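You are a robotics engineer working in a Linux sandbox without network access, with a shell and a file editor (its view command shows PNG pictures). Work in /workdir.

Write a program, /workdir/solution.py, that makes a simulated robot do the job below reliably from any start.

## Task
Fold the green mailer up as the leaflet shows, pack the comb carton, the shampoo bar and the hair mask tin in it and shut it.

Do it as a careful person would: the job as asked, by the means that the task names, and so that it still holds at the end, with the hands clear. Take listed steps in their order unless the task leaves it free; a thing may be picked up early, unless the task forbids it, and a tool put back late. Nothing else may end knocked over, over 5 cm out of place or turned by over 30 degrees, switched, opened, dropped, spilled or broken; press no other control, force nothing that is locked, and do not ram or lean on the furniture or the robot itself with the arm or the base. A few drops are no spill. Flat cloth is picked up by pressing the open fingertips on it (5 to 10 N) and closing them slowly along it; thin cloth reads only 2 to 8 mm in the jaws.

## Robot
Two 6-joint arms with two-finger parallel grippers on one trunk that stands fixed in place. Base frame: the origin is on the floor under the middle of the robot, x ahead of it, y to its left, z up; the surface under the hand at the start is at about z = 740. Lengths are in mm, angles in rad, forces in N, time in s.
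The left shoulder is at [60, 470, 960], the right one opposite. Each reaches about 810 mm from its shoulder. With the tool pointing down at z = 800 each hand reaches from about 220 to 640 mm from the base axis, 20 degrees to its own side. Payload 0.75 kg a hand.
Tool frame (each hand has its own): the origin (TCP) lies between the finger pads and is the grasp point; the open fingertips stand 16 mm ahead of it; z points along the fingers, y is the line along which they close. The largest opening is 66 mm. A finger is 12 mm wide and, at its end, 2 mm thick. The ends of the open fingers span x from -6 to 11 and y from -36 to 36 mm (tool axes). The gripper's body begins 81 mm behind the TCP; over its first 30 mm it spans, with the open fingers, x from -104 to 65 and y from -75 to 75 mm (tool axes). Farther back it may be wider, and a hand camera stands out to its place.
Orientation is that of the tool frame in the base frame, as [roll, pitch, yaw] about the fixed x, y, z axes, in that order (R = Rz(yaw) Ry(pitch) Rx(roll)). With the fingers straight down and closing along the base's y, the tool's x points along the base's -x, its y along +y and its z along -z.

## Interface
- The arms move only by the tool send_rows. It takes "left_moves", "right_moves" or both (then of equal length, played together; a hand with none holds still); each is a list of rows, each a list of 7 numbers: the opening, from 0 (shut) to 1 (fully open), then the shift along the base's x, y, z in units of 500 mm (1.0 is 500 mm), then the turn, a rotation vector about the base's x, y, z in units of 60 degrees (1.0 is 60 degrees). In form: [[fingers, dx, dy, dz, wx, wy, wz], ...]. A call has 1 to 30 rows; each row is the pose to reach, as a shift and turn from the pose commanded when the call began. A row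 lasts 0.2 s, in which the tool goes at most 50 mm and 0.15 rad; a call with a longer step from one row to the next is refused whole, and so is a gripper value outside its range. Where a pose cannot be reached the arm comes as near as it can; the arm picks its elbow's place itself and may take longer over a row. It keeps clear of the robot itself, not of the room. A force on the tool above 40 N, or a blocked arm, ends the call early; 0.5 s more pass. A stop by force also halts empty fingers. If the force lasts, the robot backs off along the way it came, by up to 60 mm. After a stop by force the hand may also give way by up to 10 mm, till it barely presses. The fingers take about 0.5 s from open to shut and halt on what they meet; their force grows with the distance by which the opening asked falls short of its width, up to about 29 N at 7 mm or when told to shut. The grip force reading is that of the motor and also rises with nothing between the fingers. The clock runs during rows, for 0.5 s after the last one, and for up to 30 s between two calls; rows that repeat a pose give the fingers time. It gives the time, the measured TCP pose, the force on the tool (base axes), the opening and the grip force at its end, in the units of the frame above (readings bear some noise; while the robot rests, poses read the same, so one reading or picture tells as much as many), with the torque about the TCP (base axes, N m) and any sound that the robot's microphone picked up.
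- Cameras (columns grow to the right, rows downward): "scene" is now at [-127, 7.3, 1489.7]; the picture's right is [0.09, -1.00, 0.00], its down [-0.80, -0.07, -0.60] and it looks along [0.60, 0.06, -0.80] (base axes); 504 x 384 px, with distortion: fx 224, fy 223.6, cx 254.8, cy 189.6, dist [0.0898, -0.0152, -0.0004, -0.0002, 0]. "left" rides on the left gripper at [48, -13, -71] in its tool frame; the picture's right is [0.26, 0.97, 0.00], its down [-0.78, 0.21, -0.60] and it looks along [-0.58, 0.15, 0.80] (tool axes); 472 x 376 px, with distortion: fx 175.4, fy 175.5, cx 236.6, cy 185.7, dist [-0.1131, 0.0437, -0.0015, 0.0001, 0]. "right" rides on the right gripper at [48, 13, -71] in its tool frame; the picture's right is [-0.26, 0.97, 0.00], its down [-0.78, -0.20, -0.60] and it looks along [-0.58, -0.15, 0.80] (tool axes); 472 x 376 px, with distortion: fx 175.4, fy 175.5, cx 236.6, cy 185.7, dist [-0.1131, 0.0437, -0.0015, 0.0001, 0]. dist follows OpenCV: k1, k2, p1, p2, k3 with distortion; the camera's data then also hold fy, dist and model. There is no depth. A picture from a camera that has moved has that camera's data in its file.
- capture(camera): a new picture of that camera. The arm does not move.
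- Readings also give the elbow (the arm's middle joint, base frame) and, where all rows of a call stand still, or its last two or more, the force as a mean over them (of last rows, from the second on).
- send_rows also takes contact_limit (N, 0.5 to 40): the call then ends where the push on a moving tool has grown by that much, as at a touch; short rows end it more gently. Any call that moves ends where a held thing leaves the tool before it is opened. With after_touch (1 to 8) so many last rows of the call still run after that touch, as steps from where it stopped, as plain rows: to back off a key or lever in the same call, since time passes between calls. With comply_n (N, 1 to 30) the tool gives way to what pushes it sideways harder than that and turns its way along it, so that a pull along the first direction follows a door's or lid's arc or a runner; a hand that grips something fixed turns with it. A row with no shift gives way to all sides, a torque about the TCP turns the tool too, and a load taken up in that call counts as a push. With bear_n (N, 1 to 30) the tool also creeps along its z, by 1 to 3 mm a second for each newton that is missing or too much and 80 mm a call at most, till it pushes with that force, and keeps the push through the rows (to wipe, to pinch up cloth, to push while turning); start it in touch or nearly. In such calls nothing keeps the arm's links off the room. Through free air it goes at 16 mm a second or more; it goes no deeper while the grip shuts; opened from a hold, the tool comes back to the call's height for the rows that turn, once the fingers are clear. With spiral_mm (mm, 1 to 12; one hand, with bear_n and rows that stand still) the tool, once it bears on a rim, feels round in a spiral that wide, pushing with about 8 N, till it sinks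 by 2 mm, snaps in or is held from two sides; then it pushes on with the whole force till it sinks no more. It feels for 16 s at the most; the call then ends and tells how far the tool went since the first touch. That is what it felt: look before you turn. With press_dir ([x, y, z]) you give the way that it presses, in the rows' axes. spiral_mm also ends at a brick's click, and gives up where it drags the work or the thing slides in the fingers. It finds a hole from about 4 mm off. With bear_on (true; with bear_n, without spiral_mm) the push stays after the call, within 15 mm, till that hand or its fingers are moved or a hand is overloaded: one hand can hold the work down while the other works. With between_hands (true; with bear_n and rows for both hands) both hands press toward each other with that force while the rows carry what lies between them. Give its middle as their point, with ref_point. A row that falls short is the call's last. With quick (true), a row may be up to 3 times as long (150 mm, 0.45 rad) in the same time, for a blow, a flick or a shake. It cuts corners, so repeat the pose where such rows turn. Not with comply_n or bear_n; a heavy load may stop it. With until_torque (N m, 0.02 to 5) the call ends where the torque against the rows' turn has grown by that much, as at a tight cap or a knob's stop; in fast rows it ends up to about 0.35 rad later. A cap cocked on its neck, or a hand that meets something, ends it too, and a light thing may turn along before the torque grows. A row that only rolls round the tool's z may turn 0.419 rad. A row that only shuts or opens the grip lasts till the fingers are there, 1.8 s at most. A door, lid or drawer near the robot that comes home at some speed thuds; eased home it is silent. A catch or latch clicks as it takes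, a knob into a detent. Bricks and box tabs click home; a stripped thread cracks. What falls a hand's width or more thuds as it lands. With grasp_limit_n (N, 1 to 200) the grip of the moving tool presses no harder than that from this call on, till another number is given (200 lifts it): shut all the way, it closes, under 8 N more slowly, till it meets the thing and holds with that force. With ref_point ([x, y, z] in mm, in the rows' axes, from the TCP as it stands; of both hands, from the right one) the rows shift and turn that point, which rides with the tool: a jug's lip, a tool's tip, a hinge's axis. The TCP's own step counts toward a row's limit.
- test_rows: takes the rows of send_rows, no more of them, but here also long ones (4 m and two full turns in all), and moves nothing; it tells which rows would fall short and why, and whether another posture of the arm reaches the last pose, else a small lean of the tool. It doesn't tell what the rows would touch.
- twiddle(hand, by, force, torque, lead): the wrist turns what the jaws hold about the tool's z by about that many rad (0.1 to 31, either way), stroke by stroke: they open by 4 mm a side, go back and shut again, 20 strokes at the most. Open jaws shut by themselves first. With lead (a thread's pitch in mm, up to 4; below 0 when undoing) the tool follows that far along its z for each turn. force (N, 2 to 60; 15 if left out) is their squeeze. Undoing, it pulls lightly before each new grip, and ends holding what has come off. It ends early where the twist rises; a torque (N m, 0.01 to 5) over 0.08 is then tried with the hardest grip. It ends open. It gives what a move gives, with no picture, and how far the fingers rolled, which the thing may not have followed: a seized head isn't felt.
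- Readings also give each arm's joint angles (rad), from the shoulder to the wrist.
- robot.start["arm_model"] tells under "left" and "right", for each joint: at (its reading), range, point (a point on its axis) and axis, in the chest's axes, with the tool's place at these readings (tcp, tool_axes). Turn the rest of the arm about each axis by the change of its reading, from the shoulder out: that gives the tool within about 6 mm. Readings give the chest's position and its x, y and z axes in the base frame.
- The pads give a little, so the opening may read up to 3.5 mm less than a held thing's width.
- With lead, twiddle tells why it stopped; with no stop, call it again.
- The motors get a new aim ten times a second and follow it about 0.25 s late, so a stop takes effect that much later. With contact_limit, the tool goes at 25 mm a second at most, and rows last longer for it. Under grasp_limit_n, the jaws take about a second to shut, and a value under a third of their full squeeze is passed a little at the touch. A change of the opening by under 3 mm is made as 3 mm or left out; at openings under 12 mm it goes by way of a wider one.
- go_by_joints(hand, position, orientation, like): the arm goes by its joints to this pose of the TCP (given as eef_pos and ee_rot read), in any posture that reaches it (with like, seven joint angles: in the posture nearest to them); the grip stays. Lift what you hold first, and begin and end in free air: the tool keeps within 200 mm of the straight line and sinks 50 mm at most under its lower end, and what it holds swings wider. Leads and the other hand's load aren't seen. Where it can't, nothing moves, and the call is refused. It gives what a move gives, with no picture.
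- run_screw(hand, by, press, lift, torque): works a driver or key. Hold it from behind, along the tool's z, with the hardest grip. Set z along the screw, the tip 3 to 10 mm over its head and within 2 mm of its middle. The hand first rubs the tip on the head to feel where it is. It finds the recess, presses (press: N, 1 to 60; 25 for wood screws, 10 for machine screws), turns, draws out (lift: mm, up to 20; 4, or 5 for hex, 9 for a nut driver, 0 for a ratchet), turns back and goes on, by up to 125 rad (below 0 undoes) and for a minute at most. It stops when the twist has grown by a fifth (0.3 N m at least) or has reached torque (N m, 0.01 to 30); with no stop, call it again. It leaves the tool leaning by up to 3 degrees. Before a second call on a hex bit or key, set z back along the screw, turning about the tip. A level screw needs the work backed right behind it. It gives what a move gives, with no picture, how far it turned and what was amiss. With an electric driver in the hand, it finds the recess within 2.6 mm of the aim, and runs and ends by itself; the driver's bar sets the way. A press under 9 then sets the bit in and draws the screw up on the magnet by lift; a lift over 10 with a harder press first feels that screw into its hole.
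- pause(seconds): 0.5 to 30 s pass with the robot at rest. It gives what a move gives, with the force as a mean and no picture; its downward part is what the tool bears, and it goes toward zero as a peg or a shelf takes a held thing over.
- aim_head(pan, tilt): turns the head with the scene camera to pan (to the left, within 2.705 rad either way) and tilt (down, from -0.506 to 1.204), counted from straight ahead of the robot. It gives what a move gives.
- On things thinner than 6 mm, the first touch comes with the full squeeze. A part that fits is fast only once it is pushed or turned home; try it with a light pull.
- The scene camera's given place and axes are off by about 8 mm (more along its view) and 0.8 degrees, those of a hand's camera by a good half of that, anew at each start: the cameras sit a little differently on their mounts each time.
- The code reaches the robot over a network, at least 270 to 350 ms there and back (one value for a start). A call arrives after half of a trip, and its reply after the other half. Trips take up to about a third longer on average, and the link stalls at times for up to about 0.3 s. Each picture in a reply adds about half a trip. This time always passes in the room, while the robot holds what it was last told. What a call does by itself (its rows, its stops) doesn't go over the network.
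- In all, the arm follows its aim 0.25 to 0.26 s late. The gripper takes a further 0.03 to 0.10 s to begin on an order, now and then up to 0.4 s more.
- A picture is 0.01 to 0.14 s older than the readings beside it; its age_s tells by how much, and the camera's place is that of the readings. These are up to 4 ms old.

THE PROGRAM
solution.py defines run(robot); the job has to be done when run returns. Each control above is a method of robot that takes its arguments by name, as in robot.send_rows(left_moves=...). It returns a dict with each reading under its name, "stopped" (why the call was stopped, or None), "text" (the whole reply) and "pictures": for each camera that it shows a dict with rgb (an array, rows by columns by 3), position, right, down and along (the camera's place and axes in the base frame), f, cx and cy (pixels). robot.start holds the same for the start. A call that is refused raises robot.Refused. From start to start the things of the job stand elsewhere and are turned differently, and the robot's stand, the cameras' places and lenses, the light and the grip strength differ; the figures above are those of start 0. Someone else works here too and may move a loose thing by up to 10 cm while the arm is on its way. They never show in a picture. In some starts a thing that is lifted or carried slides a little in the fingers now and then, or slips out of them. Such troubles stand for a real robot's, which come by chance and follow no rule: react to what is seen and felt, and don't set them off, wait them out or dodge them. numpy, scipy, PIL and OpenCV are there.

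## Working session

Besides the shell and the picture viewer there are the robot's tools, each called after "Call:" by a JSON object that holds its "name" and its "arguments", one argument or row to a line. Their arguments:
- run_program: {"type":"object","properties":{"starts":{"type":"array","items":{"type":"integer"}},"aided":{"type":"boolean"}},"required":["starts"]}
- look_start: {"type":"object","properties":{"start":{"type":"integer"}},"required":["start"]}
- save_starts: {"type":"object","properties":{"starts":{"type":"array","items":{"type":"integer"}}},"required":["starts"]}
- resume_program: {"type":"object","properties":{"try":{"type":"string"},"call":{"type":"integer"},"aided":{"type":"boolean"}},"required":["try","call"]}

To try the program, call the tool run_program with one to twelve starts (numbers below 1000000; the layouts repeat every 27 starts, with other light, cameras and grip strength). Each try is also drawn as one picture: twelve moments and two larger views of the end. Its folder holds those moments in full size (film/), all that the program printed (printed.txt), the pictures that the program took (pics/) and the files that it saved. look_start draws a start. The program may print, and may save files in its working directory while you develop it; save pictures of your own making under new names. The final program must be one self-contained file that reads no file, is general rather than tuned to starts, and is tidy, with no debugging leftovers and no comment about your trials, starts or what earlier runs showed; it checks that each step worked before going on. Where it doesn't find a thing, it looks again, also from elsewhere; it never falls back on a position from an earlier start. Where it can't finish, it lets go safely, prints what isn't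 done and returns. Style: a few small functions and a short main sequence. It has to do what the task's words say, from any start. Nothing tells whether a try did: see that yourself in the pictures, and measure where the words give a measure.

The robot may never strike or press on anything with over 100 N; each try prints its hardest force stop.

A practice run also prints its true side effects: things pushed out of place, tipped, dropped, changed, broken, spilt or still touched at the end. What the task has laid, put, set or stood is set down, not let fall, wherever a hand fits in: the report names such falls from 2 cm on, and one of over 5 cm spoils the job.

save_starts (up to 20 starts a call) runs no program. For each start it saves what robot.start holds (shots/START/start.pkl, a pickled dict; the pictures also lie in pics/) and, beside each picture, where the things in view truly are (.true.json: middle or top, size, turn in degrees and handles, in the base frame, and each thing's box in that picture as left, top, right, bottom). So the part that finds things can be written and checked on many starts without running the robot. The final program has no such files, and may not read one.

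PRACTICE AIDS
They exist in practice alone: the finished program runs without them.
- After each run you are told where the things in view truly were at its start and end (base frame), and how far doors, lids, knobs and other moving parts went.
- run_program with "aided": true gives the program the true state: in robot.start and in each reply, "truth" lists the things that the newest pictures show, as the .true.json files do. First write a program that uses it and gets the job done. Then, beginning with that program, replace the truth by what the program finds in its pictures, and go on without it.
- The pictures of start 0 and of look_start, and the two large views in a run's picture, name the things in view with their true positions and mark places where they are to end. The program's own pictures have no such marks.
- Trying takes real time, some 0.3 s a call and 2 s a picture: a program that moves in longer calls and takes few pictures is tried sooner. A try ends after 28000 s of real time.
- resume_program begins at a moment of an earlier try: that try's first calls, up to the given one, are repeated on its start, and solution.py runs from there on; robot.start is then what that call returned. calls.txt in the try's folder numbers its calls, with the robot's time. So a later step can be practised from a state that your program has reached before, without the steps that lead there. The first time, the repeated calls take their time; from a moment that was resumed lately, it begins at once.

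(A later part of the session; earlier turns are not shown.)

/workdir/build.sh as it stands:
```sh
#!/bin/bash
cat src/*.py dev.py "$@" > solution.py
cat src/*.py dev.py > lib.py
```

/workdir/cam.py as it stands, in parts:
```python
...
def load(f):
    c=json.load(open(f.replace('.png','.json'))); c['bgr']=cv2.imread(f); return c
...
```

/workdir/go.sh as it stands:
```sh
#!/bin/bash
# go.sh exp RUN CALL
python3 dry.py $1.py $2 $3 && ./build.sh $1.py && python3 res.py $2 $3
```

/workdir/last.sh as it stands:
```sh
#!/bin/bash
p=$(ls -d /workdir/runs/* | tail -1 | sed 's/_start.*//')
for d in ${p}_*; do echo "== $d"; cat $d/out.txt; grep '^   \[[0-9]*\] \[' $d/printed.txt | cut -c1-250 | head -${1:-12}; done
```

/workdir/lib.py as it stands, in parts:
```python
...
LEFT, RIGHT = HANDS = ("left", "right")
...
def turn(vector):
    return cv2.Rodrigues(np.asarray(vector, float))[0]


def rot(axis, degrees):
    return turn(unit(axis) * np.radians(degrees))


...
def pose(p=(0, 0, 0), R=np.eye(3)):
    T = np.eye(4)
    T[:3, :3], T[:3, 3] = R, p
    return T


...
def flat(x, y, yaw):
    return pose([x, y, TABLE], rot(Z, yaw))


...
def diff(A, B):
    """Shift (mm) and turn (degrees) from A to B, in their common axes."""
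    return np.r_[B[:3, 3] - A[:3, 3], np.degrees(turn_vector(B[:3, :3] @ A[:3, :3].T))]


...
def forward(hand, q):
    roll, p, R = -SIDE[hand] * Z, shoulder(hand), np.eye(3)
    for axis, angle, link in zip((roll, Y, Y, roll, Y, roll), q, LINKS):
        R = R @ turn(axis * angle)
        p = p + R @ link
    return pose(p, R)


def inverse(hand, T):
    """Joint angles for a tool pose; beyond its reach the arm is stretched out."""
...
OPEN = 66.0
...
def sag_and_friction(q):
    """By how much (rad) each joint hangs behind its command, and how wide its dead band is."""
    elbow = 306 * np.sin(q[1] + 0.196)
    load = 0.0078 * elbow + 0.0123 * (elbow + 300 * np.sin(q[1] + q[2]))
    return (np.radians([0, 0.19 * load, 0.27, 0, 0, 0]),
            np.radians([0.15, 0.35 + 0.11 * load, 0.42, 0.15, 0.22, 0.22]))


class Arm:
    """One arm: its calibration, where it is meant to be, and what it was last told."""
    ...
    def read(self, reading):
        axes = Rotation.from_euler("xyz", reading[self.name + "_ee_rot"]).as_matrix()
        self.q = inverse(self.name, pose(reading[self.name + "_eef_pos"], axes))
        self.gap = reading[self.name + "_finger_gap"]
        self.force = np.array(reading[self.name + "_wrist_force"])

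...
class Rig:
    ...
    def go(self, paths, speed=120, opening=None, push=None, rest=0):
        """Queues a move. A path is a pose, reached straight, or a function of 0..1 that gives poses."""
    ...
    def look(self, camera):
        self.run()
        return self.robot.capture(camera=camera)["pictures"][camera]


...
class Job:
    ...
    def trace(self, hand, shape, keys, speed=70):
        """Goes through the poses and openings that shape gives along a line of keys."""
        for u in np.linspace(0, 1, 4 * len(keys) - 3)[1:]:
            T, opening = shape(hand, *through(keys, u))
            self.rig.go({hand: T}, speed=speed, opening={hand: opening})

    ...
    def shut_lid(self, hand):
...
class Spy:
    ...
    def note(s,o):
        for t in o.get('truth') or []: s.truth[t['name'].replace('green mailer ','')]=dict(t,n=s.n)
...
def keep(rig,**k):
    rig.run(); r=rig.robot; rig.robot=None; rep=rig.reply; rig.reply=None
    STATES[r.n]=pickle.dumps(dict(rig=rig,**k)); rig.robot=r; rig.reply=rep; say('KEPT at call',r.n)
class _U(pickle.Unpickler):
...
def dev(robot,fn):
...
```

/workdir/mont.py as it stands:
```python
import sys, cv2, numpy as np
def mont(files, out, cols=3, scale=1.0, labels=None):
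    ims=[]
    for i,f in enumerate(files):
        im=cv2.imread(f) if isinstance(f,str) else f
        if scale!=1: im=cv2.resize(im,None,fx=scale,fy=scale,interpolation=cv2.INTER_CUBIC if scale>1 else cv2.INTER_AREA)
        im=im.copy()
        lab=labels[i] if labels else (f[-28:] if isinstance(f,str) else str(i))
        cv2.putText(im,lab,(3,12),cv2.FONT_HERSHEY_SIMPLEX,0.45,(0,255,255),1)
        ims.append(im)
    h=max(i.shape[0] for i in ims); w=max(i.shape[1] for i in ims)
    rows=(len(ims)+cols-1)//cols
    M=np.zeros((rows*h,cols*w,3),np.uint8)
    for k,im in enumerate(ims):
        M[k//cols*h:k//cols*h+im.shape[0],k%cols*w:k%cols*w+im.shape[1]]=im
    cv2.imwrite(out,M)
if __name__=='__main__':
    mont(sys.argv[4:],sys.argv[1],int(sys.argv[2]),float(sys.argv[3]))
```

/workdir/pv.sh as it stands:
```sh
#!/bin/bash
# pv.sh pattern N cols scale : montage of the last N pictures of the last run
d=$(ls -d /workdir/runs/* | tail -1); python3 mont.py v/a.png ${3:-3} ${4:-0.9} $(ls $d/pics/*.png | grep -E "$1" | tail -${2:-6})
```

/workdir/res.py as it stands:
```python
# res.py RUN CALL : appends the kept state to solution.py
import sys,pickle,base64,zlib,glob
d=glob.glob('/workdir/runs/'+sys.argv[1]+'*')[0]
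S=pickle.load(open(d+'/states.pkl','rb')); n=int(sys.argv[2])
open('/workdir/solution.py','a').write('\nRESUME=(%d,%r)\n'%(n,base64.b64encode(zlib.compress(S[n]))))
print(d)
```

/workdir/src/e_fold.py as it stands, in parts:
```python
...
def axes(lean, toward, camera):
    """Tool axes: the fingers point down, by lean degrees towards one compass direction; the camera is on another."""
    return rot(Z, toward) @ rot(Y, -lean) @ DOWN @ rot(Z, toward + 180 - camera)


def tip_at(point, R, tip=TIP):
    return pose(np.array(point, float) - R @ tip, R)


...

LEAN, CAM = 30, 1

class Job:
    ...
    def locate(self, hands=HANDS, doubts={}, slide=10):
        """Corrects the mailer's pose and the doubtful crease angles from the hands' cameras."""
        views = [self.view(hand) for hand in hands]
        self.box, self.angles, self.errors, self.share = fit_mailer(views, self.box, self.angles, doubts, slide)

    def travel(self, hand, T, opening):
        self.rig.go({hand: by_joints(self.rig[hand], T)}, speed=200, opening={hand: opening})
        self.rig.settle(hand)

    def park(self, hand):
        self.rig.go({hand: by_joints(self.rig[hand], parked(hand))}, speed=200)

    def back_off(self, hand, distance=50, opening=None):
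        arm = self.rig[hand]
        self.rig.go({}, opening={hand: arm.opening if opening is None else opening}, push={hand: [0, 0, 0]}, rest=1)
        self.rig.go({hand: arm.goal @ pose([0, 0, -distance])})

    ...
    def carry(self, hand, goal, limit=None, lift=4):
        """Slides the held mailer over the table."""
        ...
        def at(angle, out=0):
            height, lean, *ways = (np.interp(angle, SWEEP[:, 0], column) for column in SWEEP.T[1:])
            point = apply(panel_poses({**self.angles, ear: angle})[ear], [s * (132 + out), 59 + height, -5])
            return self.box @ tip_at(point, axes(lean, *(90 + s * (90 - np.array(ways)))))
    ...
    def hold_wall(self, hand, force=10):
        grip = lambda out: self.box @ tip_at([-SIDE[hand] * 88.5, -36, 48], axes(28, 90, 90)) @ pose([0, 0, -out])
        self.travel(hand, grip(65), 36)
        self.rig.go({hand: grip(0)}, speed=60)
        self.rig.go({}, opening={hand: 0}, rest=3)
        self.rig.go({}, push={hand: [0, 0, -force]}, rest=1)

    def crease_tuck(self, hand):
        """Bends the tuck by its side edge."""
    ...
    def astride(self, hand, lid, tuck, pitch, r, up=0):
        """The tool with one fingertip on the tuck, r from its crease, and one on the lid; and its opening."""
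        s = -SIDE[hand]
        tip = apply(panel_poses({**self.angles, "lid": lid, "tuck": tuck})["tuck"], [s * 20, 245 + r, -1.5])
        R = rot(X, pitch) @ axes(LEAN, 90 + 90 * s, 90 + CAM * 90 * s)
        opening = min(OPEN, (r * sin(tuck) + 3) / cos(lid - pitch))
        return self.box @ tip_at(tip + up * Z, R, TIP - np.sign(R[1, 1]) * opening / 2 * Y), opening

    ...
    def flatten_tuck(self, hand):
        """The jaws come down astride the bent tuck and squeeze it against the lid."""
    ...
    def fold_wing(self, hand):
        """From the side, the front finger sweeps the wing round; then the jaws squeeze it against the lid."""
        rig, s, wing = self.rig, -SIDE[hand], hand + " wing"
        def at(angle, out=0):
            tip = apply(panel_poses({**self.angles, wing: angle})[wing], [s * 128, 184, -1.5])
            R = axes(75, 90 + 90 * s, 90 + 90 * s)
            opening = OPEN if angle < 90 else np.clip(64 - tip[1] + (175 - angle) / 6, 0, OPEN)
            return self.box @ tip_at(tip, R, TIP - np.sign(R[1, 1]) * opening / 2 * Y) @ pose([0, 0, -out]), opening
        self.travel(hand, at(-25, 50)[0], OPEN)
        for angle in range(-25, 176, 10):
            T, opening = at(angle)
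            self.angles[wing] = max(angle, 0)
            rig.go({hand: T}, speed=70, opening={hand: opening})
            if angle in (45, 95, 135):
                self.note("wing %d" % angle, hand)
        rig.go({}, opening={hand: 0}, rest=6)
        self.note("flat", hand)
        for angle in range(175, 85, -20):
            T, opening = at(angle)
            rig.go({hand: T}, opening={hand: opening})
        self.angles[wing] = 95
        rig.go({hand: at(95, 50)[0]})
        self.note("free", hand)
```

```bash
cd /workdir && sed -i 's/^LEAN, CAM = 30, 1$/STATION_LID = flat(400, -15, -90)/; s/axes(LEAN, 90 + 90 \* s, 90 + CAM \* 90 \* s)/axes(20, 90 + 90 * s, 90 - 90 * s)/' src/e_fold.py && cat > e35.py <<'E'
def main(rig,j):
    j.angles.update({'left top':81,'left inner':99,'right top':81,'right inner':99,'left front ear':90,'right front ear':90,'left back ear':90,'right back ear':90})
    j.park(RIGHT); j.hold_wall(LEFT); j.note('held',LEFT); rig.go({},push={LEFT:[0,0,0]},rest=1); j.carry(LEFT,STATION_LID); rig.go({},push={LEFT:[0,0,-10]},rest=1)
    j.travel(RIGHT,tip_at([570,-190,930],rot(Z,35)@axes(95,0,0)),66); rig.look(RIGHT)
    j.travel(RIGHT,j.box@tip_at([190,-20,130],axes(20,140,50)),0); j.locate(HANDS,{'back':2,'lid':5}); keep(rig,j=j)
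    j.crease_tuck(RIGHT); keep(rig,j=j); j.flatten_tuck(RIGHT); keep(rig,j=j)
    j.fold_wing(RIGHT); keep(rig,j=j)
    j.back_off(LEFT,80,30); j.park(LEFT); j.hold_wall(RIGHT); j.note('held',RIGHT); j.fold_wing(LEFT); keep(rig,j=j)
def run(robot): dev(robot,main)
E
./go.sh e35 052 208 | grep -v "{'r.plat'"
```

```text
   10s held {'l.plat': 177, 'l.fing-front': 0} 
   31s keep {'l.plat': 179, 'l.fing-front': 6, 'r.fing-right wing': 4} 
   46s tuck 60 {'r.fing-tuck': 0} 
   49s tuck 120 {'r.fing-tuck': 0, 'r.rail-right wing': 5} 
   53s tuck {'r.fing-tuck': 0} 
   61s tuck 95 {'r.fing-tuck': 0, 'r.fing-lid': 7} 
   64s flat {'r.fing-lid': 0, 'r.fing-tuck': 1} 
   66s free {'r.fing-lid': 0, 'r.fing-tuck': 0} 
   76s wing 45 {'r.far': -613, 'r.fing-right wing': 0, 'r.fing-lid': 0, 'r.fing-tuck': 2} 
   77s wing 95 {'r.fing-right wing': 6} 
   78s wing 135 {'r.fing-lid': 9, 'r.fing-right wing': 9} 
   80s flat {'r.fing-lid': 2, 'r.fing-right wing': 2} 
   82s free {'r.fing-lid': 2, 'r.fing-right wing': 2} 
  103s held {'r.mount-right wing': 5, 'r.fing-front': 0} 
  111s wing 45 {'l.fing-left wing': 0} 
  112s wing 95 {'l.fing-left wing': 6} 
  113s wing 135 {'l.fing-lid': 9, 'l.fing-left wing': 9} 
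  115s flat {'l.fing-lid': 2, 'l.fing-left wing': 2} 
  117s free {'l.fing-lid': 2, 'l.fing-left wing': 2} 
rows time 116.60000000000001
/workdir/runs/052_start9
```

```bash
cd /workdir && python3 - <<'E'
s=open('src/e_fold.py').read()
s=s.replace('88.5, -36, 48], axes(28, 90, 90))','88.5, -30, 54], axes(26, 90, 90))').replace('flat(400, -15, -90)','flat(405, -15, -90)')
s=s.replace('opening = OPEN if angle < 90 else np.clip(','opening = np.clip(').replace('self.travel(hand, at(-25, 50)[0], OPEN)','self.travel(hand, *at(-25, 50))')
open('src/e_fold.py','w').write(s)
E
./go.sh e35 052 208 | grep -v "{'r.plat'"
```

```text
   10s held {'l.plat': 191, 'l.fing-front': 5} 
   31s keep {'l.plat': 191, 'r.fing-right wing': 6} 
   46s tuck 60 {'r.fing-tuck': 0} 
   49s tuck 120 {'r.fing-tuck': 0, 'r.rail-right wing': 5} 
   53s tuck {'r.fing-tuck': 0} 
   61s tuck 95 {'r.fing-tuck': 0, 'r.fing-lid': 7} 
   64s flat {'r.fing-lid': 0, 'r.fing-tuck': 1} 
   66s free {'r.fing-lid': 0, 'r.fing-tuck': 0} 
   76s wing 45 {'r.far': -604, 'r.fing-right wing': 0, 'r.fing-lid': 0, 'r.fing-tuck': 0} 
   77s wing 95 {'r.fing-right wing': 6} 
   78s wing 135 {'r.fing-lid': 9, 'r.fing-right wing': 9} 
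   80s flat {'r.fing-lid': 2, 'r.fing-right wing': 2} 
   82s free {'r.fing-lid': 2, 'r.fing-right wing': 2} 
  103s held {'r.mount-tuck': 8, 'r.mount-right wing': 1, 'r.fing-front': 5} 
  111s wing 45 {'l.fing-left wing': 0} 
  112s wing 95 {'l.fing-left wing': 6} 
  113s wing 135 {'l.fing-lid': 9, 'l.fing-left wing': 9} 
  115s flat {'l.fing-lid': 2, 'l.fing-left wing': 2} 
  117s free {'l.fing-lid': 2, 'l.fing-left wing': 2} 
rows time 116.60000000000001
/workdir/runs/052_start9
```

```bash
cd /workdir && cat > e35.py <<'E'
def main(rig,j):
    j.angles.update({'left top':81,'left inner':99,'right top':81,'right inner':99,'left front ear':90,'right front ear':90,'left back ear':90,'right back ear':90})
    j.park(RIGHT); j.hold_wall(LEFT); j.note('held',LEFT); rig.go({},push={LEFT:[0,0,0]},rest=1); j.carry(LEFT,STATION_LID); rig.go({},push={LEFT:[0,0,-10]},rest=1)
    j.travel(RIGHT,tip_at([570,-200,930],rot(Z,35)@axes(95,0,0)),66); rig.look(RIGHT); j.park(RIGHT)
    j.travel(RIGHT,j.box@tip_at([190,-20,130],axes(20,140,50)),0); j.locate(HANDS,{'back':2,'lid':5}); keep(rig,j=j)
    j.crease_tuck(RIGHT); keep(rig,j=j); j.flatten_tuck(RIGHT); keep(rig,j=j)
    j.park(RIGHT); j.fold_wing(RIGHT); keep(rig,j=j)
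    j.back_off(LEFT,80,30); j.park(LEFT); j.park(RIGHT); j.hold_wall(RIGHT); j.note('held',RIGHT); j.fold_wing(LEFT); keep(rig,j=j)
def run(robot): dev(robot,main)
E
./go.sh e35 052 208 | grep -v "{'r.plat'" | grep -v "^ *[0-9]*s \(flat\|free\|wing 95\|wing 135\)"
```

```text
   10s held {'l.plat': 191, 'l.fing-front': 5} 
   32s keep {'l.plat': 191} 
   47s tuck 60 {'r.fing-tuck': 0} 
   50s tuck 120 {'r.fing-tuck': 0, 'r.rail-right wing': 5} 
   54s tuck {'r.fing-tuck': 0} 
   62s tuck 95 {'r.fing-tuck': 0, 'r.fing-lid': 7} 
   78s wing 45 {'r.fing-right wing': 0} 
  106s held {'r.fing-front': 5} 
  114s wing 45 {'l.fing-left wing': 0} 
rows time 119.4
/workdir/runs/052_start9
```

Call:
{"name": "resume_program", "arguments": {
  "try": "runs/052_start9",
  "call": 208,
  "aided": true
}}

```text
start 9: the program ran to its end; ended at 582 s after 59 calls; force stops 0; side effects: order box right side is still touched; order box right inner is still touched; picture: runs/053_start9/film.png
truly, at the start (base frame, mm): green mailer middle [345.0, -78.0, 741.0], turned -98.0 degrees; comb carton middle [568.0, 249.0, 748.0], turned 157.0 degrees; green mailer inside top [349.0, -79.0, 743.0], turned -98.0 degrees; shampoo bar middle [431.0, 246.0, 750.0], turned 174.0 degrees; hair mask tin middle [485.0, 117.0, 749.0], turned -18.0 degrees; green mailer left inner wall middle [374.0, 126.0, 741.0], turned to 0.0 degrees (shut 90.0, open 0.0); green mailer front wall middle [252.0, -65.0, 741.0], turned to 0.0 degrees (shut 90.0, open 0.0); green mailer back wall middle [439.0, -91.0, 741.0], turned to -0.0 degrees (shut 90.0, open 0.0); green mailer right outer wall middle [327.0, -206.0, 741.0], turned to -0.0 degrees (shut 90.0, open 0.0); green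 mailer left wall top middle [368.0, 88.0, 741.0], turned to 0.0 degrees (shut 90.0, open 0.0); green mailer right front ear middle [237.0, -180.0, 741.0], turned to -0.0 degrees (shut 90.0, open 0.0); green mailer right back ear middle [421.0, -206.0, 741.0], turned to 0.0 degrees (shut 90.0, open 0.0); green mailer right wall top middle [322.0, -244.0, 741.0], turned to 0.0 degrees (shut 90.0, open 0.0); green mailer left outer wall middle [363.0, 50.0, 741.0], turned to -0.0 degrees (shut 90.0, open 0.0); green mailer left front ear middle [269.0, 50.0, 741.0], turned to -0.0 degrees (shut 90.0, open 0.0); green mailer left back ear middle [453.0, 24.0, 741.0], turned to 0.0 degrees (shut 90.0, open 0.0)
truly, at the end (base frame, mm): green mailer middle [415.0, -12.0, 742.0], turned -90.0 degrees; comb carton middle [568.0, 249.0, 748.0], turned 157.0 degrees; green mailer inside top [419.0, -12.0, 744.0], turned -90.0 degrees; shampoo bar middle [431.0, 246.0, 750.0], turned 174.0 degrees; hair mask tin middle [637.0, 0.0, 749.0], turned -3.0 degrees; green mailer right wall top middle [415.0, -103.0, 813.0], turned to 82.2 degrees (shut 90.0, open 0.0); green mailer right inner wall middle [415.0, -100.0, 778.0], turned to 98.1 degrees (shut 90.0, open 0.0); green mailer right outer wall middle [415.0, -106.0, 777.0], turned to 89.7 degrees (shut 90.0, open 0.0); green mailer left lid wing middle [448.0, 66.0, 872.0], turned to 96.6 degrees (shut 90.0, open 0.0); green mailer left wall top middle [414.0, 77.0, 814.0], turned to 81.1 degrees (shut 90.0, open 0.0); green mailer right lid wing middle [449.0, -92.0, 871.0], turned to 96.2 degrees (shut 90.0, open 0.0); green mailer front wall middle [355.0, -13.0, 777.0], turned to 89.5 degrees (shut 90.0, open 0.0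); green mailer left back ear middle [447.0, 78.0, 777.0], turned to 89.5 degrees (shut 90.0, open 0.0); green mailer left outer wall middle [414.0, 81.0, 778.0], turned to 89.7 degrees (shut 90.0, open 0.0); green mailer left inner wall middle [414.0, 74.0, 780.0], turned to 98.3 degrees (shut 90.0, open 0.0); green mailer left front ear middle [382.0, 77.0, 777.0], turned to 89.5 degrees (shut 90.0, open 0.0)
truly, parts that move: green mailer left inner wall turns from 90 (shut) to 0 (open) degrees: 0 at the start, 0 to 99.9 on the way, 98.3 at the end; green mailer front wall turns from 90 (shut) to 0 (open) degrees: 0 at the start, 0 to 89.5 on the way, 89.5 at the end; green mailer back wall turns from 90 (shut) to 0 (open) degrees: -0 at the start, -0 to 91.1 on the way, 90 at the end; green mailer right outer wall turns from 90 (shut) to 0 (open) degrees: -0 at the start, -0 to 90.3 on the way, 89.7 at the end; green mailer left wall top turns from 90 (shut) to 0 (open) degrees: 0 at the start, 0 to 81.3 on the way, 81.1 at the end; green mailer right front ear turns from 90 (shut) to 0 (open) degrees: -0 at the start, -0 to 90 on the way, 90 at the end; green mailer right back ear turns from 90 (shut) to 0 (open) degrees: 0 at the start, 0 to 90 on the way, 90 at the end; green mailer right wall top turns from 90 (shut) to 0 (open) degrees: 0 at the start, 0 to 99.6 on the way, 82.2 at the end
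```

```bash
cd /workdir && ./last.sh | sed 's/lfe.. rfe.. lbe.. rbe.. //; s/LO.. LT.. LI.. RO.. RT.. RI.. //'; ls runs/053*/pics | grep png | tail -25 | tr '\n' ' '
```

```text
== /workdir/runs/053_start9
[212 428s] held box[392, 18, 742] -78 t0 | F89 B89 lfe89 rfe89 lbe89 LO89 LT80 LI99 RT81 RI98 | l [-88 -30  56] e[1 0 2] F[  2 -12  19] g8
   [220] moved [0.4 1.2 0. ] sd[0.7 0.8 0.3] fit0.76 err[ 1.   2.  -0.8] B 89~1(89) lid -1~1(-0)
KEPT at call 220
[224 472s] pinched box[411, -14, 742] -89 t0 | F89 B89 rfe89 lbe89 LO90 LT80 LI99 RT81 lid-1 | l [-91 -33  56] e[-2 -2  2] F[-2  1  9] g8
[226 476s] tuck 60 box[412, -14, 742] -89 t0 | F89 B89 lfe89 lbe89 rbe89 LO90 LT81 LI99 RT81 tuck57 | l [-91 -32  56] e[-2 -1  2] F[-2  2  9] g8 | r [ 51  42 201] e[0 0 1] F[-2 -2  7] g2
[228 481s] tuck 120 box[413, -14, 742] -89 t0 | F89 B89 lfe89 lbe89 rbe89 LO90 LT81 LI99 RT81 tuck117 | l [-91 -32  56] e[-2 -1  2] F[-2  2  9] g8 | r [ 51  41 176] e[0 1 1] F[-8 -6  9] g2
[230 486s] tuck box[413, -14, 741] -89 t0 | F89 B89 lfe89 lbe89 LO89 LT81 LI99 RO89 RT81 tuck64 | l [-91 -32  56] e[-2 -1  2] F[-1  2  9] g8
KEPT at call 230
[234 497s] tuck 95 box[412, -14, 741] -89 t0 | F89 B89 lfe89 LO90 LT81 LI99 RT81 RI98 tuck88 | l [-91 -32  56] e[-2 -1  2] F[0 1 8] g8 | r [ 21  37 191] e[1 0 6] F[19 19  5] g53
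[236 502s] flat box[412, -14, 741] -89 t0 | F89 B90 rbe89 LO90 LT81 LI99 RT81 tuck172 | l [-91 -32  56] e[-2 -1  2] F[-2  2  8] g8 | r [ 18  57 152] e[-1  0 10] F[-15 -14   5] g6
[238 506s] free box[412, -14, 741] -89 t0 | F89 B89 rfe89 LO90 LT81 LI99 RI98 tuck98 | l [-91 -32  56] e[-2 -1  2] F[-1  0  8] g8
KEPT at call 238
[242 520s] wing 45 box[410, -15, 742] -91 t1 | F89 B91 rbe89 rw24 | l [-91 -32  56] e[-2 -1  2] F[-1  2  8] g8 | r [121  62 126] e[ 5  4 -1] F[15  1 -9] g55
[244 522s] wing 95 box[410, -15, 743] -91 t1 | F89 rbe89 lid2 rw89 | l [-91 -32  56] e[-2 -1  2] F[-1  1  9] g8 | r [ 84  49 126] e[ 3  3 -1] F[-10  -8   6] g62
[246 525s] wing 135 box[411, -15, 743] -90 t1 | F89 rbe89 rw135 tuck98 | l [-91 -32  56] e[-2 -1  2] F[-1  1  8] g8 | r [ 53  49 126] e[ 1  1 -1] F[-11  -8   6] g44
[248 528s] flat box[412, -14, 743] -89 t1 | F89 B89 rbe89 LO90 LT81 LI99 RT81 RI98 rw172 tuck98 | l [-91 -31  55] e[-2  0  1] F[0 2 8] g8 | r [ 38  60 126] e[ 2  1 -1] F[-13  -9   8] g8
[250 531s] free box[412, -14, 741] -89 t0 | F89 B89 rbe89 rw96 | l [-91 -31  55] e[-2  0  1] F[-1  1  8] g8 | r [129  46 139] e[-1 -1 -1] F[13  6 -9] g63
KEPT at call 250
[256 559s] held box[414, -12, 742] -89 t0 | F89 B89 lfe89 rfe89 rbe89 LI98 RO89 RT82 RI98 lid-1 rw96 tuck97 | r [ 87 -29  57] e[-1  1  3] F[ 3 10 19] g8
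[259 569s] wing 45 box[413, -11, 743] -89 t1 | F89 rfe90 lbe89 rbe90 lid6 lw28 rw96 | l [-122   63  126] e[-6  5 -1] F[ 16  -2 -10] g54 | r [ 88 -29  57] e[-1  1  3] F[ 1  3 12] g8
[261 572s] wing 95 box[412, -11, 743] -88 t1 | F89 lbe89 lid4 lw96 rw96 | l [-85  49 126] e[-4  3 -1] F[-11  10   7] g62 | r [ 88 -29  57] e[-1  1  3] F[ 1  2 12] g8
[263 574s] wing 135 box[413, -12, 743] -89 t1 | F89 lbe89 LT81 LI98 RO90 RT82 RI98 lw135 rw96 tuck97 | l [-54  48 125] e[-2  0 -2] F[-14  10   6] g44 | r [ 88 -29  57] e[0 1 3] F[ 1  4 11] g8
[265 578s] flat box[415, -12, 743] -90 t1 | F89 B90 lbe89 LT81 RO90 RT82 RI98 lw172 rw96 tuck97 | l [-40  60 126] e[-3  1  0] F[-13  12   7] g8 | r [ 88 -29  57] e[0 1 3] F[ 1  3 11] g8
[267 581s] free box[415, -12, 742] -90 t0 | F89 lfe89 lbe89 lw96 rw96 | l [-129   46  139] e[ 0 -1 -2] F[14 -6 -9] g62 | r [ 88 -29  57] e[0 1 3] F[ 1  2 11] g8
KEPT at call 267
256_right.png 260_left.png 264_right.png 268_left.png 269_right.png 274_right.png 276_right.png 278_right.png 280_right.png 285_right.png 287_right.png 289_right.png 294_right.png 296_right.png 298_right.png 300_right.png 302_right.png 309_right.png 312_left.png 314_left.png 316_left.png 318_left.png 320_left.png 
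```

```bash
cd /workdir && python3 mont.py v/a.png 1 2.2 runs/053_start9/pics/264_right.png; cat > e36.py <<'E'
def main(rig,j):
    j.locate(HANDS,{'back':2,'lid':5}); j.park(LEFT); j.back_off(RIGHT,80,30); j.park(RIGHT); j.note('ready','scene'); keep(rig,j=j)
    j.travel(LEFT,j.box@tip_at([-200,-120,120],axes(30,20,110)),0)
    j.shut_lid(RIGHT); j.note('in',LEFT); keep(rig,j=j)
    j.trace(RIGHT,j.astride,[(65,112,28,36,0),(65,100,28,44,0),(65,100,28,44,30)]); j.note('off',LEFT,'scene'); keep(rig,j=j)
def run(robot): dev(robot,main)
E
./go.sh e36 053 267 | grep -v "{'r.plat'"
```

```text
   24s lid 25 {'r.fing-lid': 1, 'r.fing-tuck': 0} 
   25s lid 45 {'r.fing-tuck': 0} 
   25s lid 58 {'r.fing-tuck': 0} 
   26s lid 65 {'r.fing-tuck': 1} 
   28s off {'r.fing-tuck': 5} 
rows time 27.8
/workdir/runs/053_start9
```

View /workdir/v/a.png

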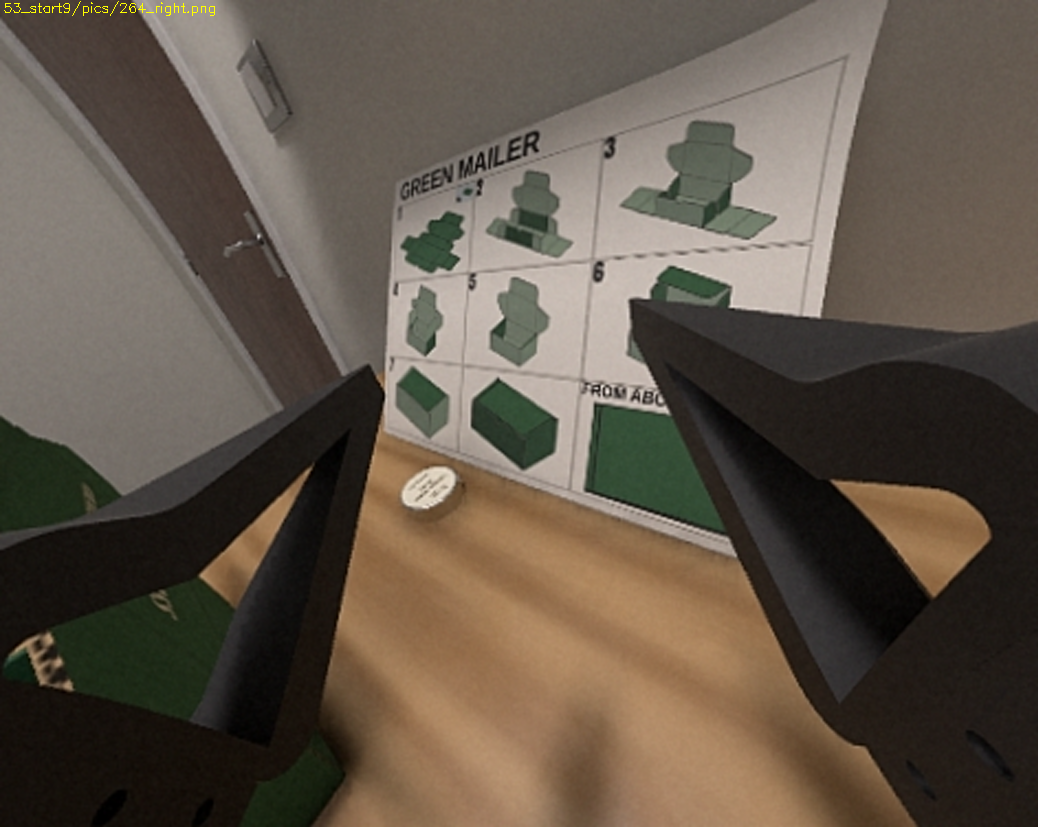

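Call:
{"name": "resume_program", "arguments": {
  "try": "runs/053_start9",
  "call": 267,
  "aided": true
}}

```text
start 9: the program ran to its end; ended at 627 s after 24 calls; force stops 0; side effects: order box lid is still touched; order box flap is still touched; picture: runs/054_start9/film.png
truly, at the start (base frame, mm): green mailer middle [345.0, -78.0, 741.0], turned -98.0 degrees; comb carton middle [568.0, 249.0, 748.0], turned 157.0 degrees; green mailer inside top [349.0, -79.0, 743.0], turned -98.0 degrees; shampoo bar middle [431.0, 246.0, 750.0], turned 174.0 degrees; hair mask tin middle [485.0, 117.0, 749.0], turned -18.0 degrees; green mailer left inner wall middle [374.0, 126.0, 741.0], turned to 0.0 degrees (shut 90.0, open 0.0); green mailer front wall middle [252.0, -65.0, 741.0], turned to 0.0 degrees (shut 90.0, open 0.0); green mailer back wall middle [439.0, -91.0, 741.0], turned to -0.0 degrees (shut 90.0, open 0.0); green mailer right outer wall middle [327.0, -206.0, 741.0], turned to -0.0 degrees (shut 90.0, open 0.0); green mailer left wall top middle [368.0, 88.0, 741.0], turned to 0.0 degrees (shut 90.0, open 0.0); green mailer right front ear middle [237.0, -180.0, 741.0], turned to -0.0 degrees (shut 90.0, open 0.0); green mailer right back ear middle [421.0, -206.0, 741.0], turned to 0.0 degrees (shut 90.0, open 0.0); green mailer right wall top middle [322.0, -244.0, 741.0], turned to 0.0 degrees (shut 90.0, open 0.0); green mailer left outer wall middle [363.0, 50.0, 741.0], turned to -0.0 degrees (shut 90.0, open 0.0); green mailer left front ear middle [269.0, 50.0, 741.0], turned to -0.0 degrees (shut 90.0, open 0.0); green mailer left back ear middle [453.0, 24.0, 741.0], turned to 0.0 degrees (shut 90.0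, open 0.0)
truly, at the end (base frame, mm): green mailer middle [405.0, -9.0, 742.0], turned -93.0 degrees; comb carton middle [568.0, 249.0, 748.0], turned 157.0 degrees; green mailer inside top [409.0, -9.0, 744.0], turned -93.0 degrees; shampoo bar middle [431.0, 246.0, 750.0], turned 174.0 degrees; hair mask tin middle [637.0, 0.0, 749.0], turned -3.0 degrees; green mailer tuck flap middle [378.0, -7.0, 882.0], turned to 110.7 degrees (shut 90.0, open 0.0); green mailer lid middle [429.0, -10.0, 861.0], turned to 33.0 degrees (shut 90.0, open 0.0); green mailer right lid wing middle [403.0, -88.0, 846.0], turned to 96.1 degrees (shut 90.0, open 0.0); green mailer right wall top middle [399.0, -98.0, 814.0], turned to 82.2 degrees (shut 90.0, open 0.0); green mailer left lid wing middle [412.0, 70.0, 846.0], turned to 96.4 degrees (shut 90.0, open 0.0); green mailer front wall middle [345.0, -5.0, 777.0], turned to 89.5 degrees (shut 90.0, open 0.0); green mailer right inner wall middle [400.0, -95.0, 779.0], turned to 97.1 degrees (shut 90.0, open 0.0); green mailer right outer wall middle [399.0, -102.0, 778.0], turned to 89.7 degrees (shut 90.0, open 0.0); green mailer back wall middle [463.0, -12.0, 779.0], turned to 91.1 degrees (shut 90.0, open 0.0); green mailer left wall top middle [409.0, 82.0, 814.0], turned to 81.1 degrees (shut 90.0, open 0.0); green mailer left inner wall middle [410.0, 78.0, 779.0], turned to 98.3 degrees (shut 90.0, open 0.0)
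truly, parts that move: green mailer left inner wall turns from 90 (shut) to 0 (open) degrees: 0 at the start, 0 to 99.5 on the way, 98.3 at the end; green mailer front wall turns from 90 (shut) to 0 (open) degrees: 0 at the start, 0 to 89.5 on the way, 89.5 at the end; green mailer back wall turns from 90 (shut) to 0 (open) degrees: -0 at the start, -0 to 91.1 on the way, 91.1 at the end; green mailer right outer wall turns from 90 (shut) to 0 (open) degrees: -0 at the start, -0 to 90.3 on the way, 89.7 at the end; green mailer left wall top turns from 90 (shut) to 0 (open) degrees: 0 at the start, 0 to 81.3 on the way, 81.1 at the end; green mailer right front ear turns from 90 (shut) to 0 (open) degrees: -0 at the start, -0 to 90 on the way, 89.5 at the end; green mailer right back ear turns from 90 (shut) to 0 (open) degrees: 0 at the start, 0 to 90 on the way, 89.5 at the end; green mailer right wall top turns from 90 (shut) to 0 (open) degrees: 0 at the start, 0 to 82.2 on the way, 82.2 at the end
```

```bash
cd /workdir && ./last.sh | sed 's/lfe.. rfe.. lbe.. rbe.. //; s/LO.. LT.. LI.. RO.. RT.. RI.. //'; ./pv.sh "right|left" 6 3 0.9; python3 - <<'E'
import json,glob
print([ (s,[t.get('tilt') for t in json.load(open(glob.glob(f'/workdir/shots/{s}/pics/*scene.true.json')[0])) if t['name']=='green mailer']) for s in range(27)])
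E
```

```text
== /workdir/runs/054_start9
   [269] moved [-0.2  4.7  0.2] sd[1.2 0.7 0.3] fit0.66 err[2.7 1.8 0.4] B 90~1(?) lid -1~1(?)
[273 598s] ready box[415, -13, 741] -90 t0 | lfe89 lbe89 lw96 rw96 tuck97
KEPT at call 273
[277 613s] lid 25 box[409, -11, 742] -91 t0 | F89 B91 lfe89 LT81 LI98 RO89 RT82 RI97 lid14 lw96 rw96 tuck113 | l [-201 -121  119] e[0 0 0] F[-2  0 -1] g0 | r [ 19   5 158] e[-1  1  8] F[13 13  3] g43
[281 617s] lid 45 box[415, -9, 742] -91 t0 | F89 B91 LT81 LI98 RO89 RT82 RI97 lid35 lw96 rw96 tuck114 | l [-201 -120  119] e[0 0 0] F[ 1 -1 -2] g0 | r [ 19 -14 135] e[-1  1 11] F[ 2  2 -6] g44
[284 619s] lid 58 box[416, -7, 741] -91 t0 | F89 B91 LT81 LI98 RO89 RT82 RI97 lid44 lw96 rw96 tuck114 | l [-200 -120  119] e[1 1 1] F[ 3 -1 -2] g0 | r [ 16 -22 125] e[-4  3 19] F[ 8 12  0] g44
[287 622s] lid 65 box[416, -7, 741] -91 t0 | F89 B91 LT81 LI98 RO89 RT82 RI97 lid52 lw96 rw96 tuck114 | l [-200 -120  119] e[1 1 1] F[ 2 -2 -2] g0 | r [ 16 -28 113] e[-4  2 16] F[1 2 8] g44
[288 622s] in box[416, -7, 741] -91 t0 | F89 B91 LT81 LI98 RO89 RT82 RI97 lid52 lw96 rw96 tuck114 | l [-200 -120  119] e[1 1 1] F[ 2 -2 -2] g0 | r [ 16 -28 113] e[-4  2 16] F[1 2 8] g44
KEPT at call 288
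[291 626s] off box[406, -9, 743] -93 t1 | F89 B91 LT81 LI98 RO89 RT82 RI97 lid33 lw96 rw96 tuck110 | l [-200 -120  120] e[1 1 2] F[ 3 -2 -3] g0 | r [ 17 -32 135] e[-3  1 11] F[ 0 -1 -8] g58
KEPT at call 291
   [278] ['stopped in row 4 (right hand): the held thing left the tool; the commanded pose is now the measured one']Traceback (most recent call last):
  File "<stdin>", line 2, in <module>
TypeError: string indices must be integers, not 'str'
```

View /workdir/v/a.png

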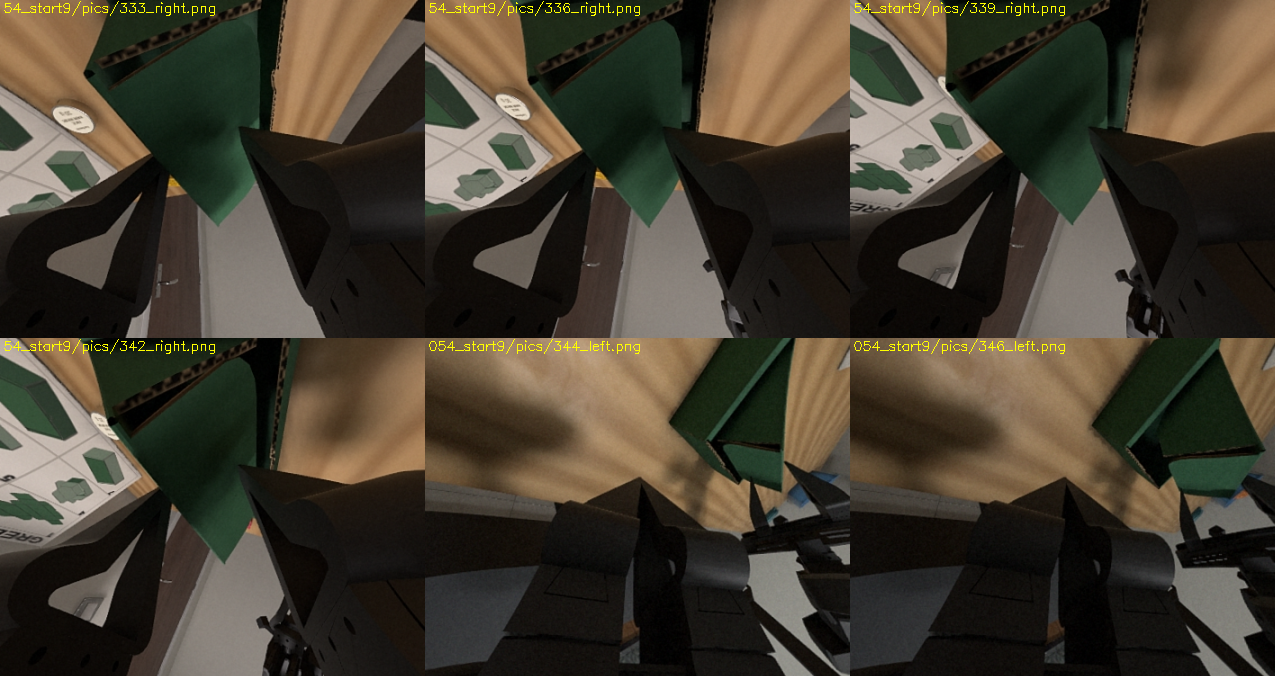

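```bash
cd /workdir && cat > t.py <<'E'
from lib import *
import glob
from lib import _U
import io
k=_U(io.BytesIO(pickle.load(open('runs/054_start9/states.pkl','rb'))[273])).load(); rig=k['rig']
L=pickle.load(open('runs/054_start9/log.pkl','rb'))
sent=rig[RIGHT].sent
np.set_printoptions(precision=2)
for n,name,kw,o in L:
    if n<=273 or name!='send_rows': continue
    r=np.array(kw['right_moves'][-1]); sent=pose(sent[:3,3]+r[1:4]*500,turn(np.radians(r[4:]*60))@sent[:3,:3])
    a=Arm(RIGHT,o)
    if o['stopped']: sent=forward(RIGHT,a.q)
    qc=inverse(RIGHT,sent); sag,fr=sag_and_friction(a.q)
    print(n,'q',np.degrees(a.q),'meas-cmd',np.degrees(a.q-qc),'sag',np.degrees(sag)[1:3],'fr',np.degrees(fr)[1:3],a.force,o['stopped'] is not None)
E
python3 t.py; python3 -c "
import json,glob
print([[t.get('tilt') for t in json.load(open(glob.glob(f'/workdir/shots/{s}/pics/*scene.true.json')[0]))['things'] if t['name']=='green mailer'] for s in range(27)])" 2>&1 | tail -1; head -c 600 shots/0/pics/*scene.true.json
```

```text
274 q [ 27.29 -12.79 119.82  -4.88  61.47   3.78] meas-cmd [-0.16  0.93  0.06  0.21  0.23 -0.19] sag [0.64 0.27] fr [0.72 0.42] [-1.1 -0.5 -2.1] False
275 q [ 44.86  40.14  48.41   9.93  76.42 -45.5 ] meas-cmd [-0.16  0.68  0.38 -0.32 -0.    0.16] sag [1.61 0.27] fr [1.28 0.42] [-17.4 -18.   -6.1] False
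276 q [ 47.66  34.37  69.89  11.    59.25 -47.26] meas-cmd [-0.13  1.86  0.06 -0.23 -0.15  0.15] sag [1.51 0.27] fr [1.23 0.42] [13.3 12.8  2.7] False
278 q [ 53.42  28.61  86.46  -0.49  38.96 -40.72] meas-cmd [ 0.  0.  0. -0. -0.  0.] sag [1.38 0.27] fr [1.15 0.42] [-2.9 -5.  -1. ] True
279 q [ 53.47  28.08  86.56  -0.9   38.88 -39.78] meas-cmd [-0.06  1.39 -0.09 -0.29  0.05  0.44] sag [1.38 0.27] fr [1.15 0.42] [ 2.5  2.3 -5.9] False
282 q [ 57.94  25.86  95.88 -20.22  25.1  -22.9 ] meas-cmd [-0.27  0.61 -0.32  0.69 -0.07 -0.46] sag [1.3  0.27] fr [1.1  0.42] [ 8.2 12.1  0. ] False
285 q [ 59.98  26.26  98.96 -32.95  21.68 -11.1 ] meas-cmd [-0.2  -1.41 -0.49  1.11  0.32 -1.43] sag [1.28 0.27] fr [1.09 0.42] [0.7 1.9 8.1] False
289 q [ 60.35  23.62  98.36 -29.5   25.   -14.76] meas-cmd [-0.27  1.36  0.39  0.83 -0.41 -1.17] sag [1.26 0.27] fr [1.08 0.42] [-0.3 -0.6 -8.1] False
[[0], [0], [0], [0], [0], [0], [0], [0], [0], [0], [0], [0], [0], [0], [0], [0], [0], [0], [0], [0], [0], [0], [0], [0], [0], [0], [0]]
{"time_s": 0.0, "things": [{"name": "green mailer", "centre": [324.0, -136.0, 741.0], "size": [186.0, 118.0, 3.0], "yaw": -124.0, "tilt": 0, "foot_top_z": [740.0, 743.0], "box": [274, 190, 335, 239]}, {"name": "comb carton", "centre": [554.0, 147.0, 748.0], "size": [110.0, 42.0, 16.0], "yaw": 94.0, "tilt": 0, "foot_top_z": [740.0, 756.0], "box": [225, 157, 251, 167]}, {"name": "green mailer inside", "top": [327.0, -138.0, 743.0], "size": [142.0, 91.0], "yaw": -124.0}, {"name": "shampoo bar", "centre": [281.0, 210.0, 750.0], "size": [72.0, 48.0, 20.0], "yaw": -85.0, "tilt": 0, "foot_top_z": [74
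```

```bash
cd /workdir && cat > t.py <<'E'
from lib import *
import glob,io
from lib import _U
np.set_printoptions(precision=2)
def jac(h,q):
    T=forward(h,q); return np.array([diff(T,forward(h,q+e))*[1,1,1,*[np.pi/180]*3] for e in np.eye(6)*1e-5])/1e-5
D=[]
for d in sorted(glob.glob('runs/0[3-5]*')):
    try: S=pickle.load(open(d+'/states.pkl','rb')); L=pickle.load(open(d+'/log.pkl','rb'))
    except Exception: continue
    bad=min([n for n,name,kw,o in L if o.get('stopped')]+[999]) if int(d[5:8])<52 else (999 if 0 else min([n for n,name,kw,o in L if o.get('stopped')]+[0]))
    R={n:o for n,name,kw,o in L}
    for n in S:
        if n>=bad: continue
        rig=_U(io.BytesIO(S[n])).load()['rig']
        sent={h:rig[h].sent for h in HANDS}
        for m,name,kw,o in L:
            if m<=n or m>=bad or name!='send_rows': continue
            if any(n<x<m for x in S): break
            for h in HANDS:
                r=np.array(kw[h+'_moves'][-1]); sent[h]=pose(sent[h][:3,3]+r[1:4]*500,turn(np.radians(r[4:]*60))@sent[h][:3,:3])
                a=Arm(h,o); tau=jac(h,a.q)@np.r_[a.force,np.array(o[h+'_ft_torque'])*1000]
                D.append(np.r_[np.degrees(a.q-inverse(h,sent[h])),tau/1000,np.degrees(sag_and_friction(a.q)[0]),a.q,h==LEFT])
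D=np.array(D); print(D.shape)
for i in range(6):
    y=D[:,i]-D[:,12+i]; A=np.c_[D[:,6+i],np.ones(len(D))]; w=np.ones(len(D),bool)
    for _ in range(4): c=np.linalg.lstsq(A[w],y[w],rcond=None)[0]; r=y-A@c; w=abs(r)<3*np.median(abs(r))/0.67
    print(i,'k',1/c[0],'off',c[1],'sd',y.std(),r.std(),r[w].std())
E
python3 t.py
```

```text
(292, 25)
0 k 6.391813567822302 off -0.04693843048413315 sd 0.4507329091471815 0.3314550085184558 0.18491199934939787
1 k 4.179683916388865 off -0.4210202644570681 sd 1.3074179192387014 0.9066419684555465 0.8733649899646574
2 k 8.982644948621552 off 0.05257113415162527 sd 0.5317485326552754 0.30931185121318716 0.24025039027037343
3 k 2.1834133810087173 off -0.04571060573150369 sd 0.3852749640662847 0.3154438985479984 0.3016924869841287
4 k 51.78116612088403 off -0.0015388564799262063 sd 0.36298950193481494 0.35878905213651274 0.32636266129538327
5 k 0.3217387255944891 off 0.0074934795565587175 sd 1.1389852130078473 1.0785677012434092 0.3068468987609832
```

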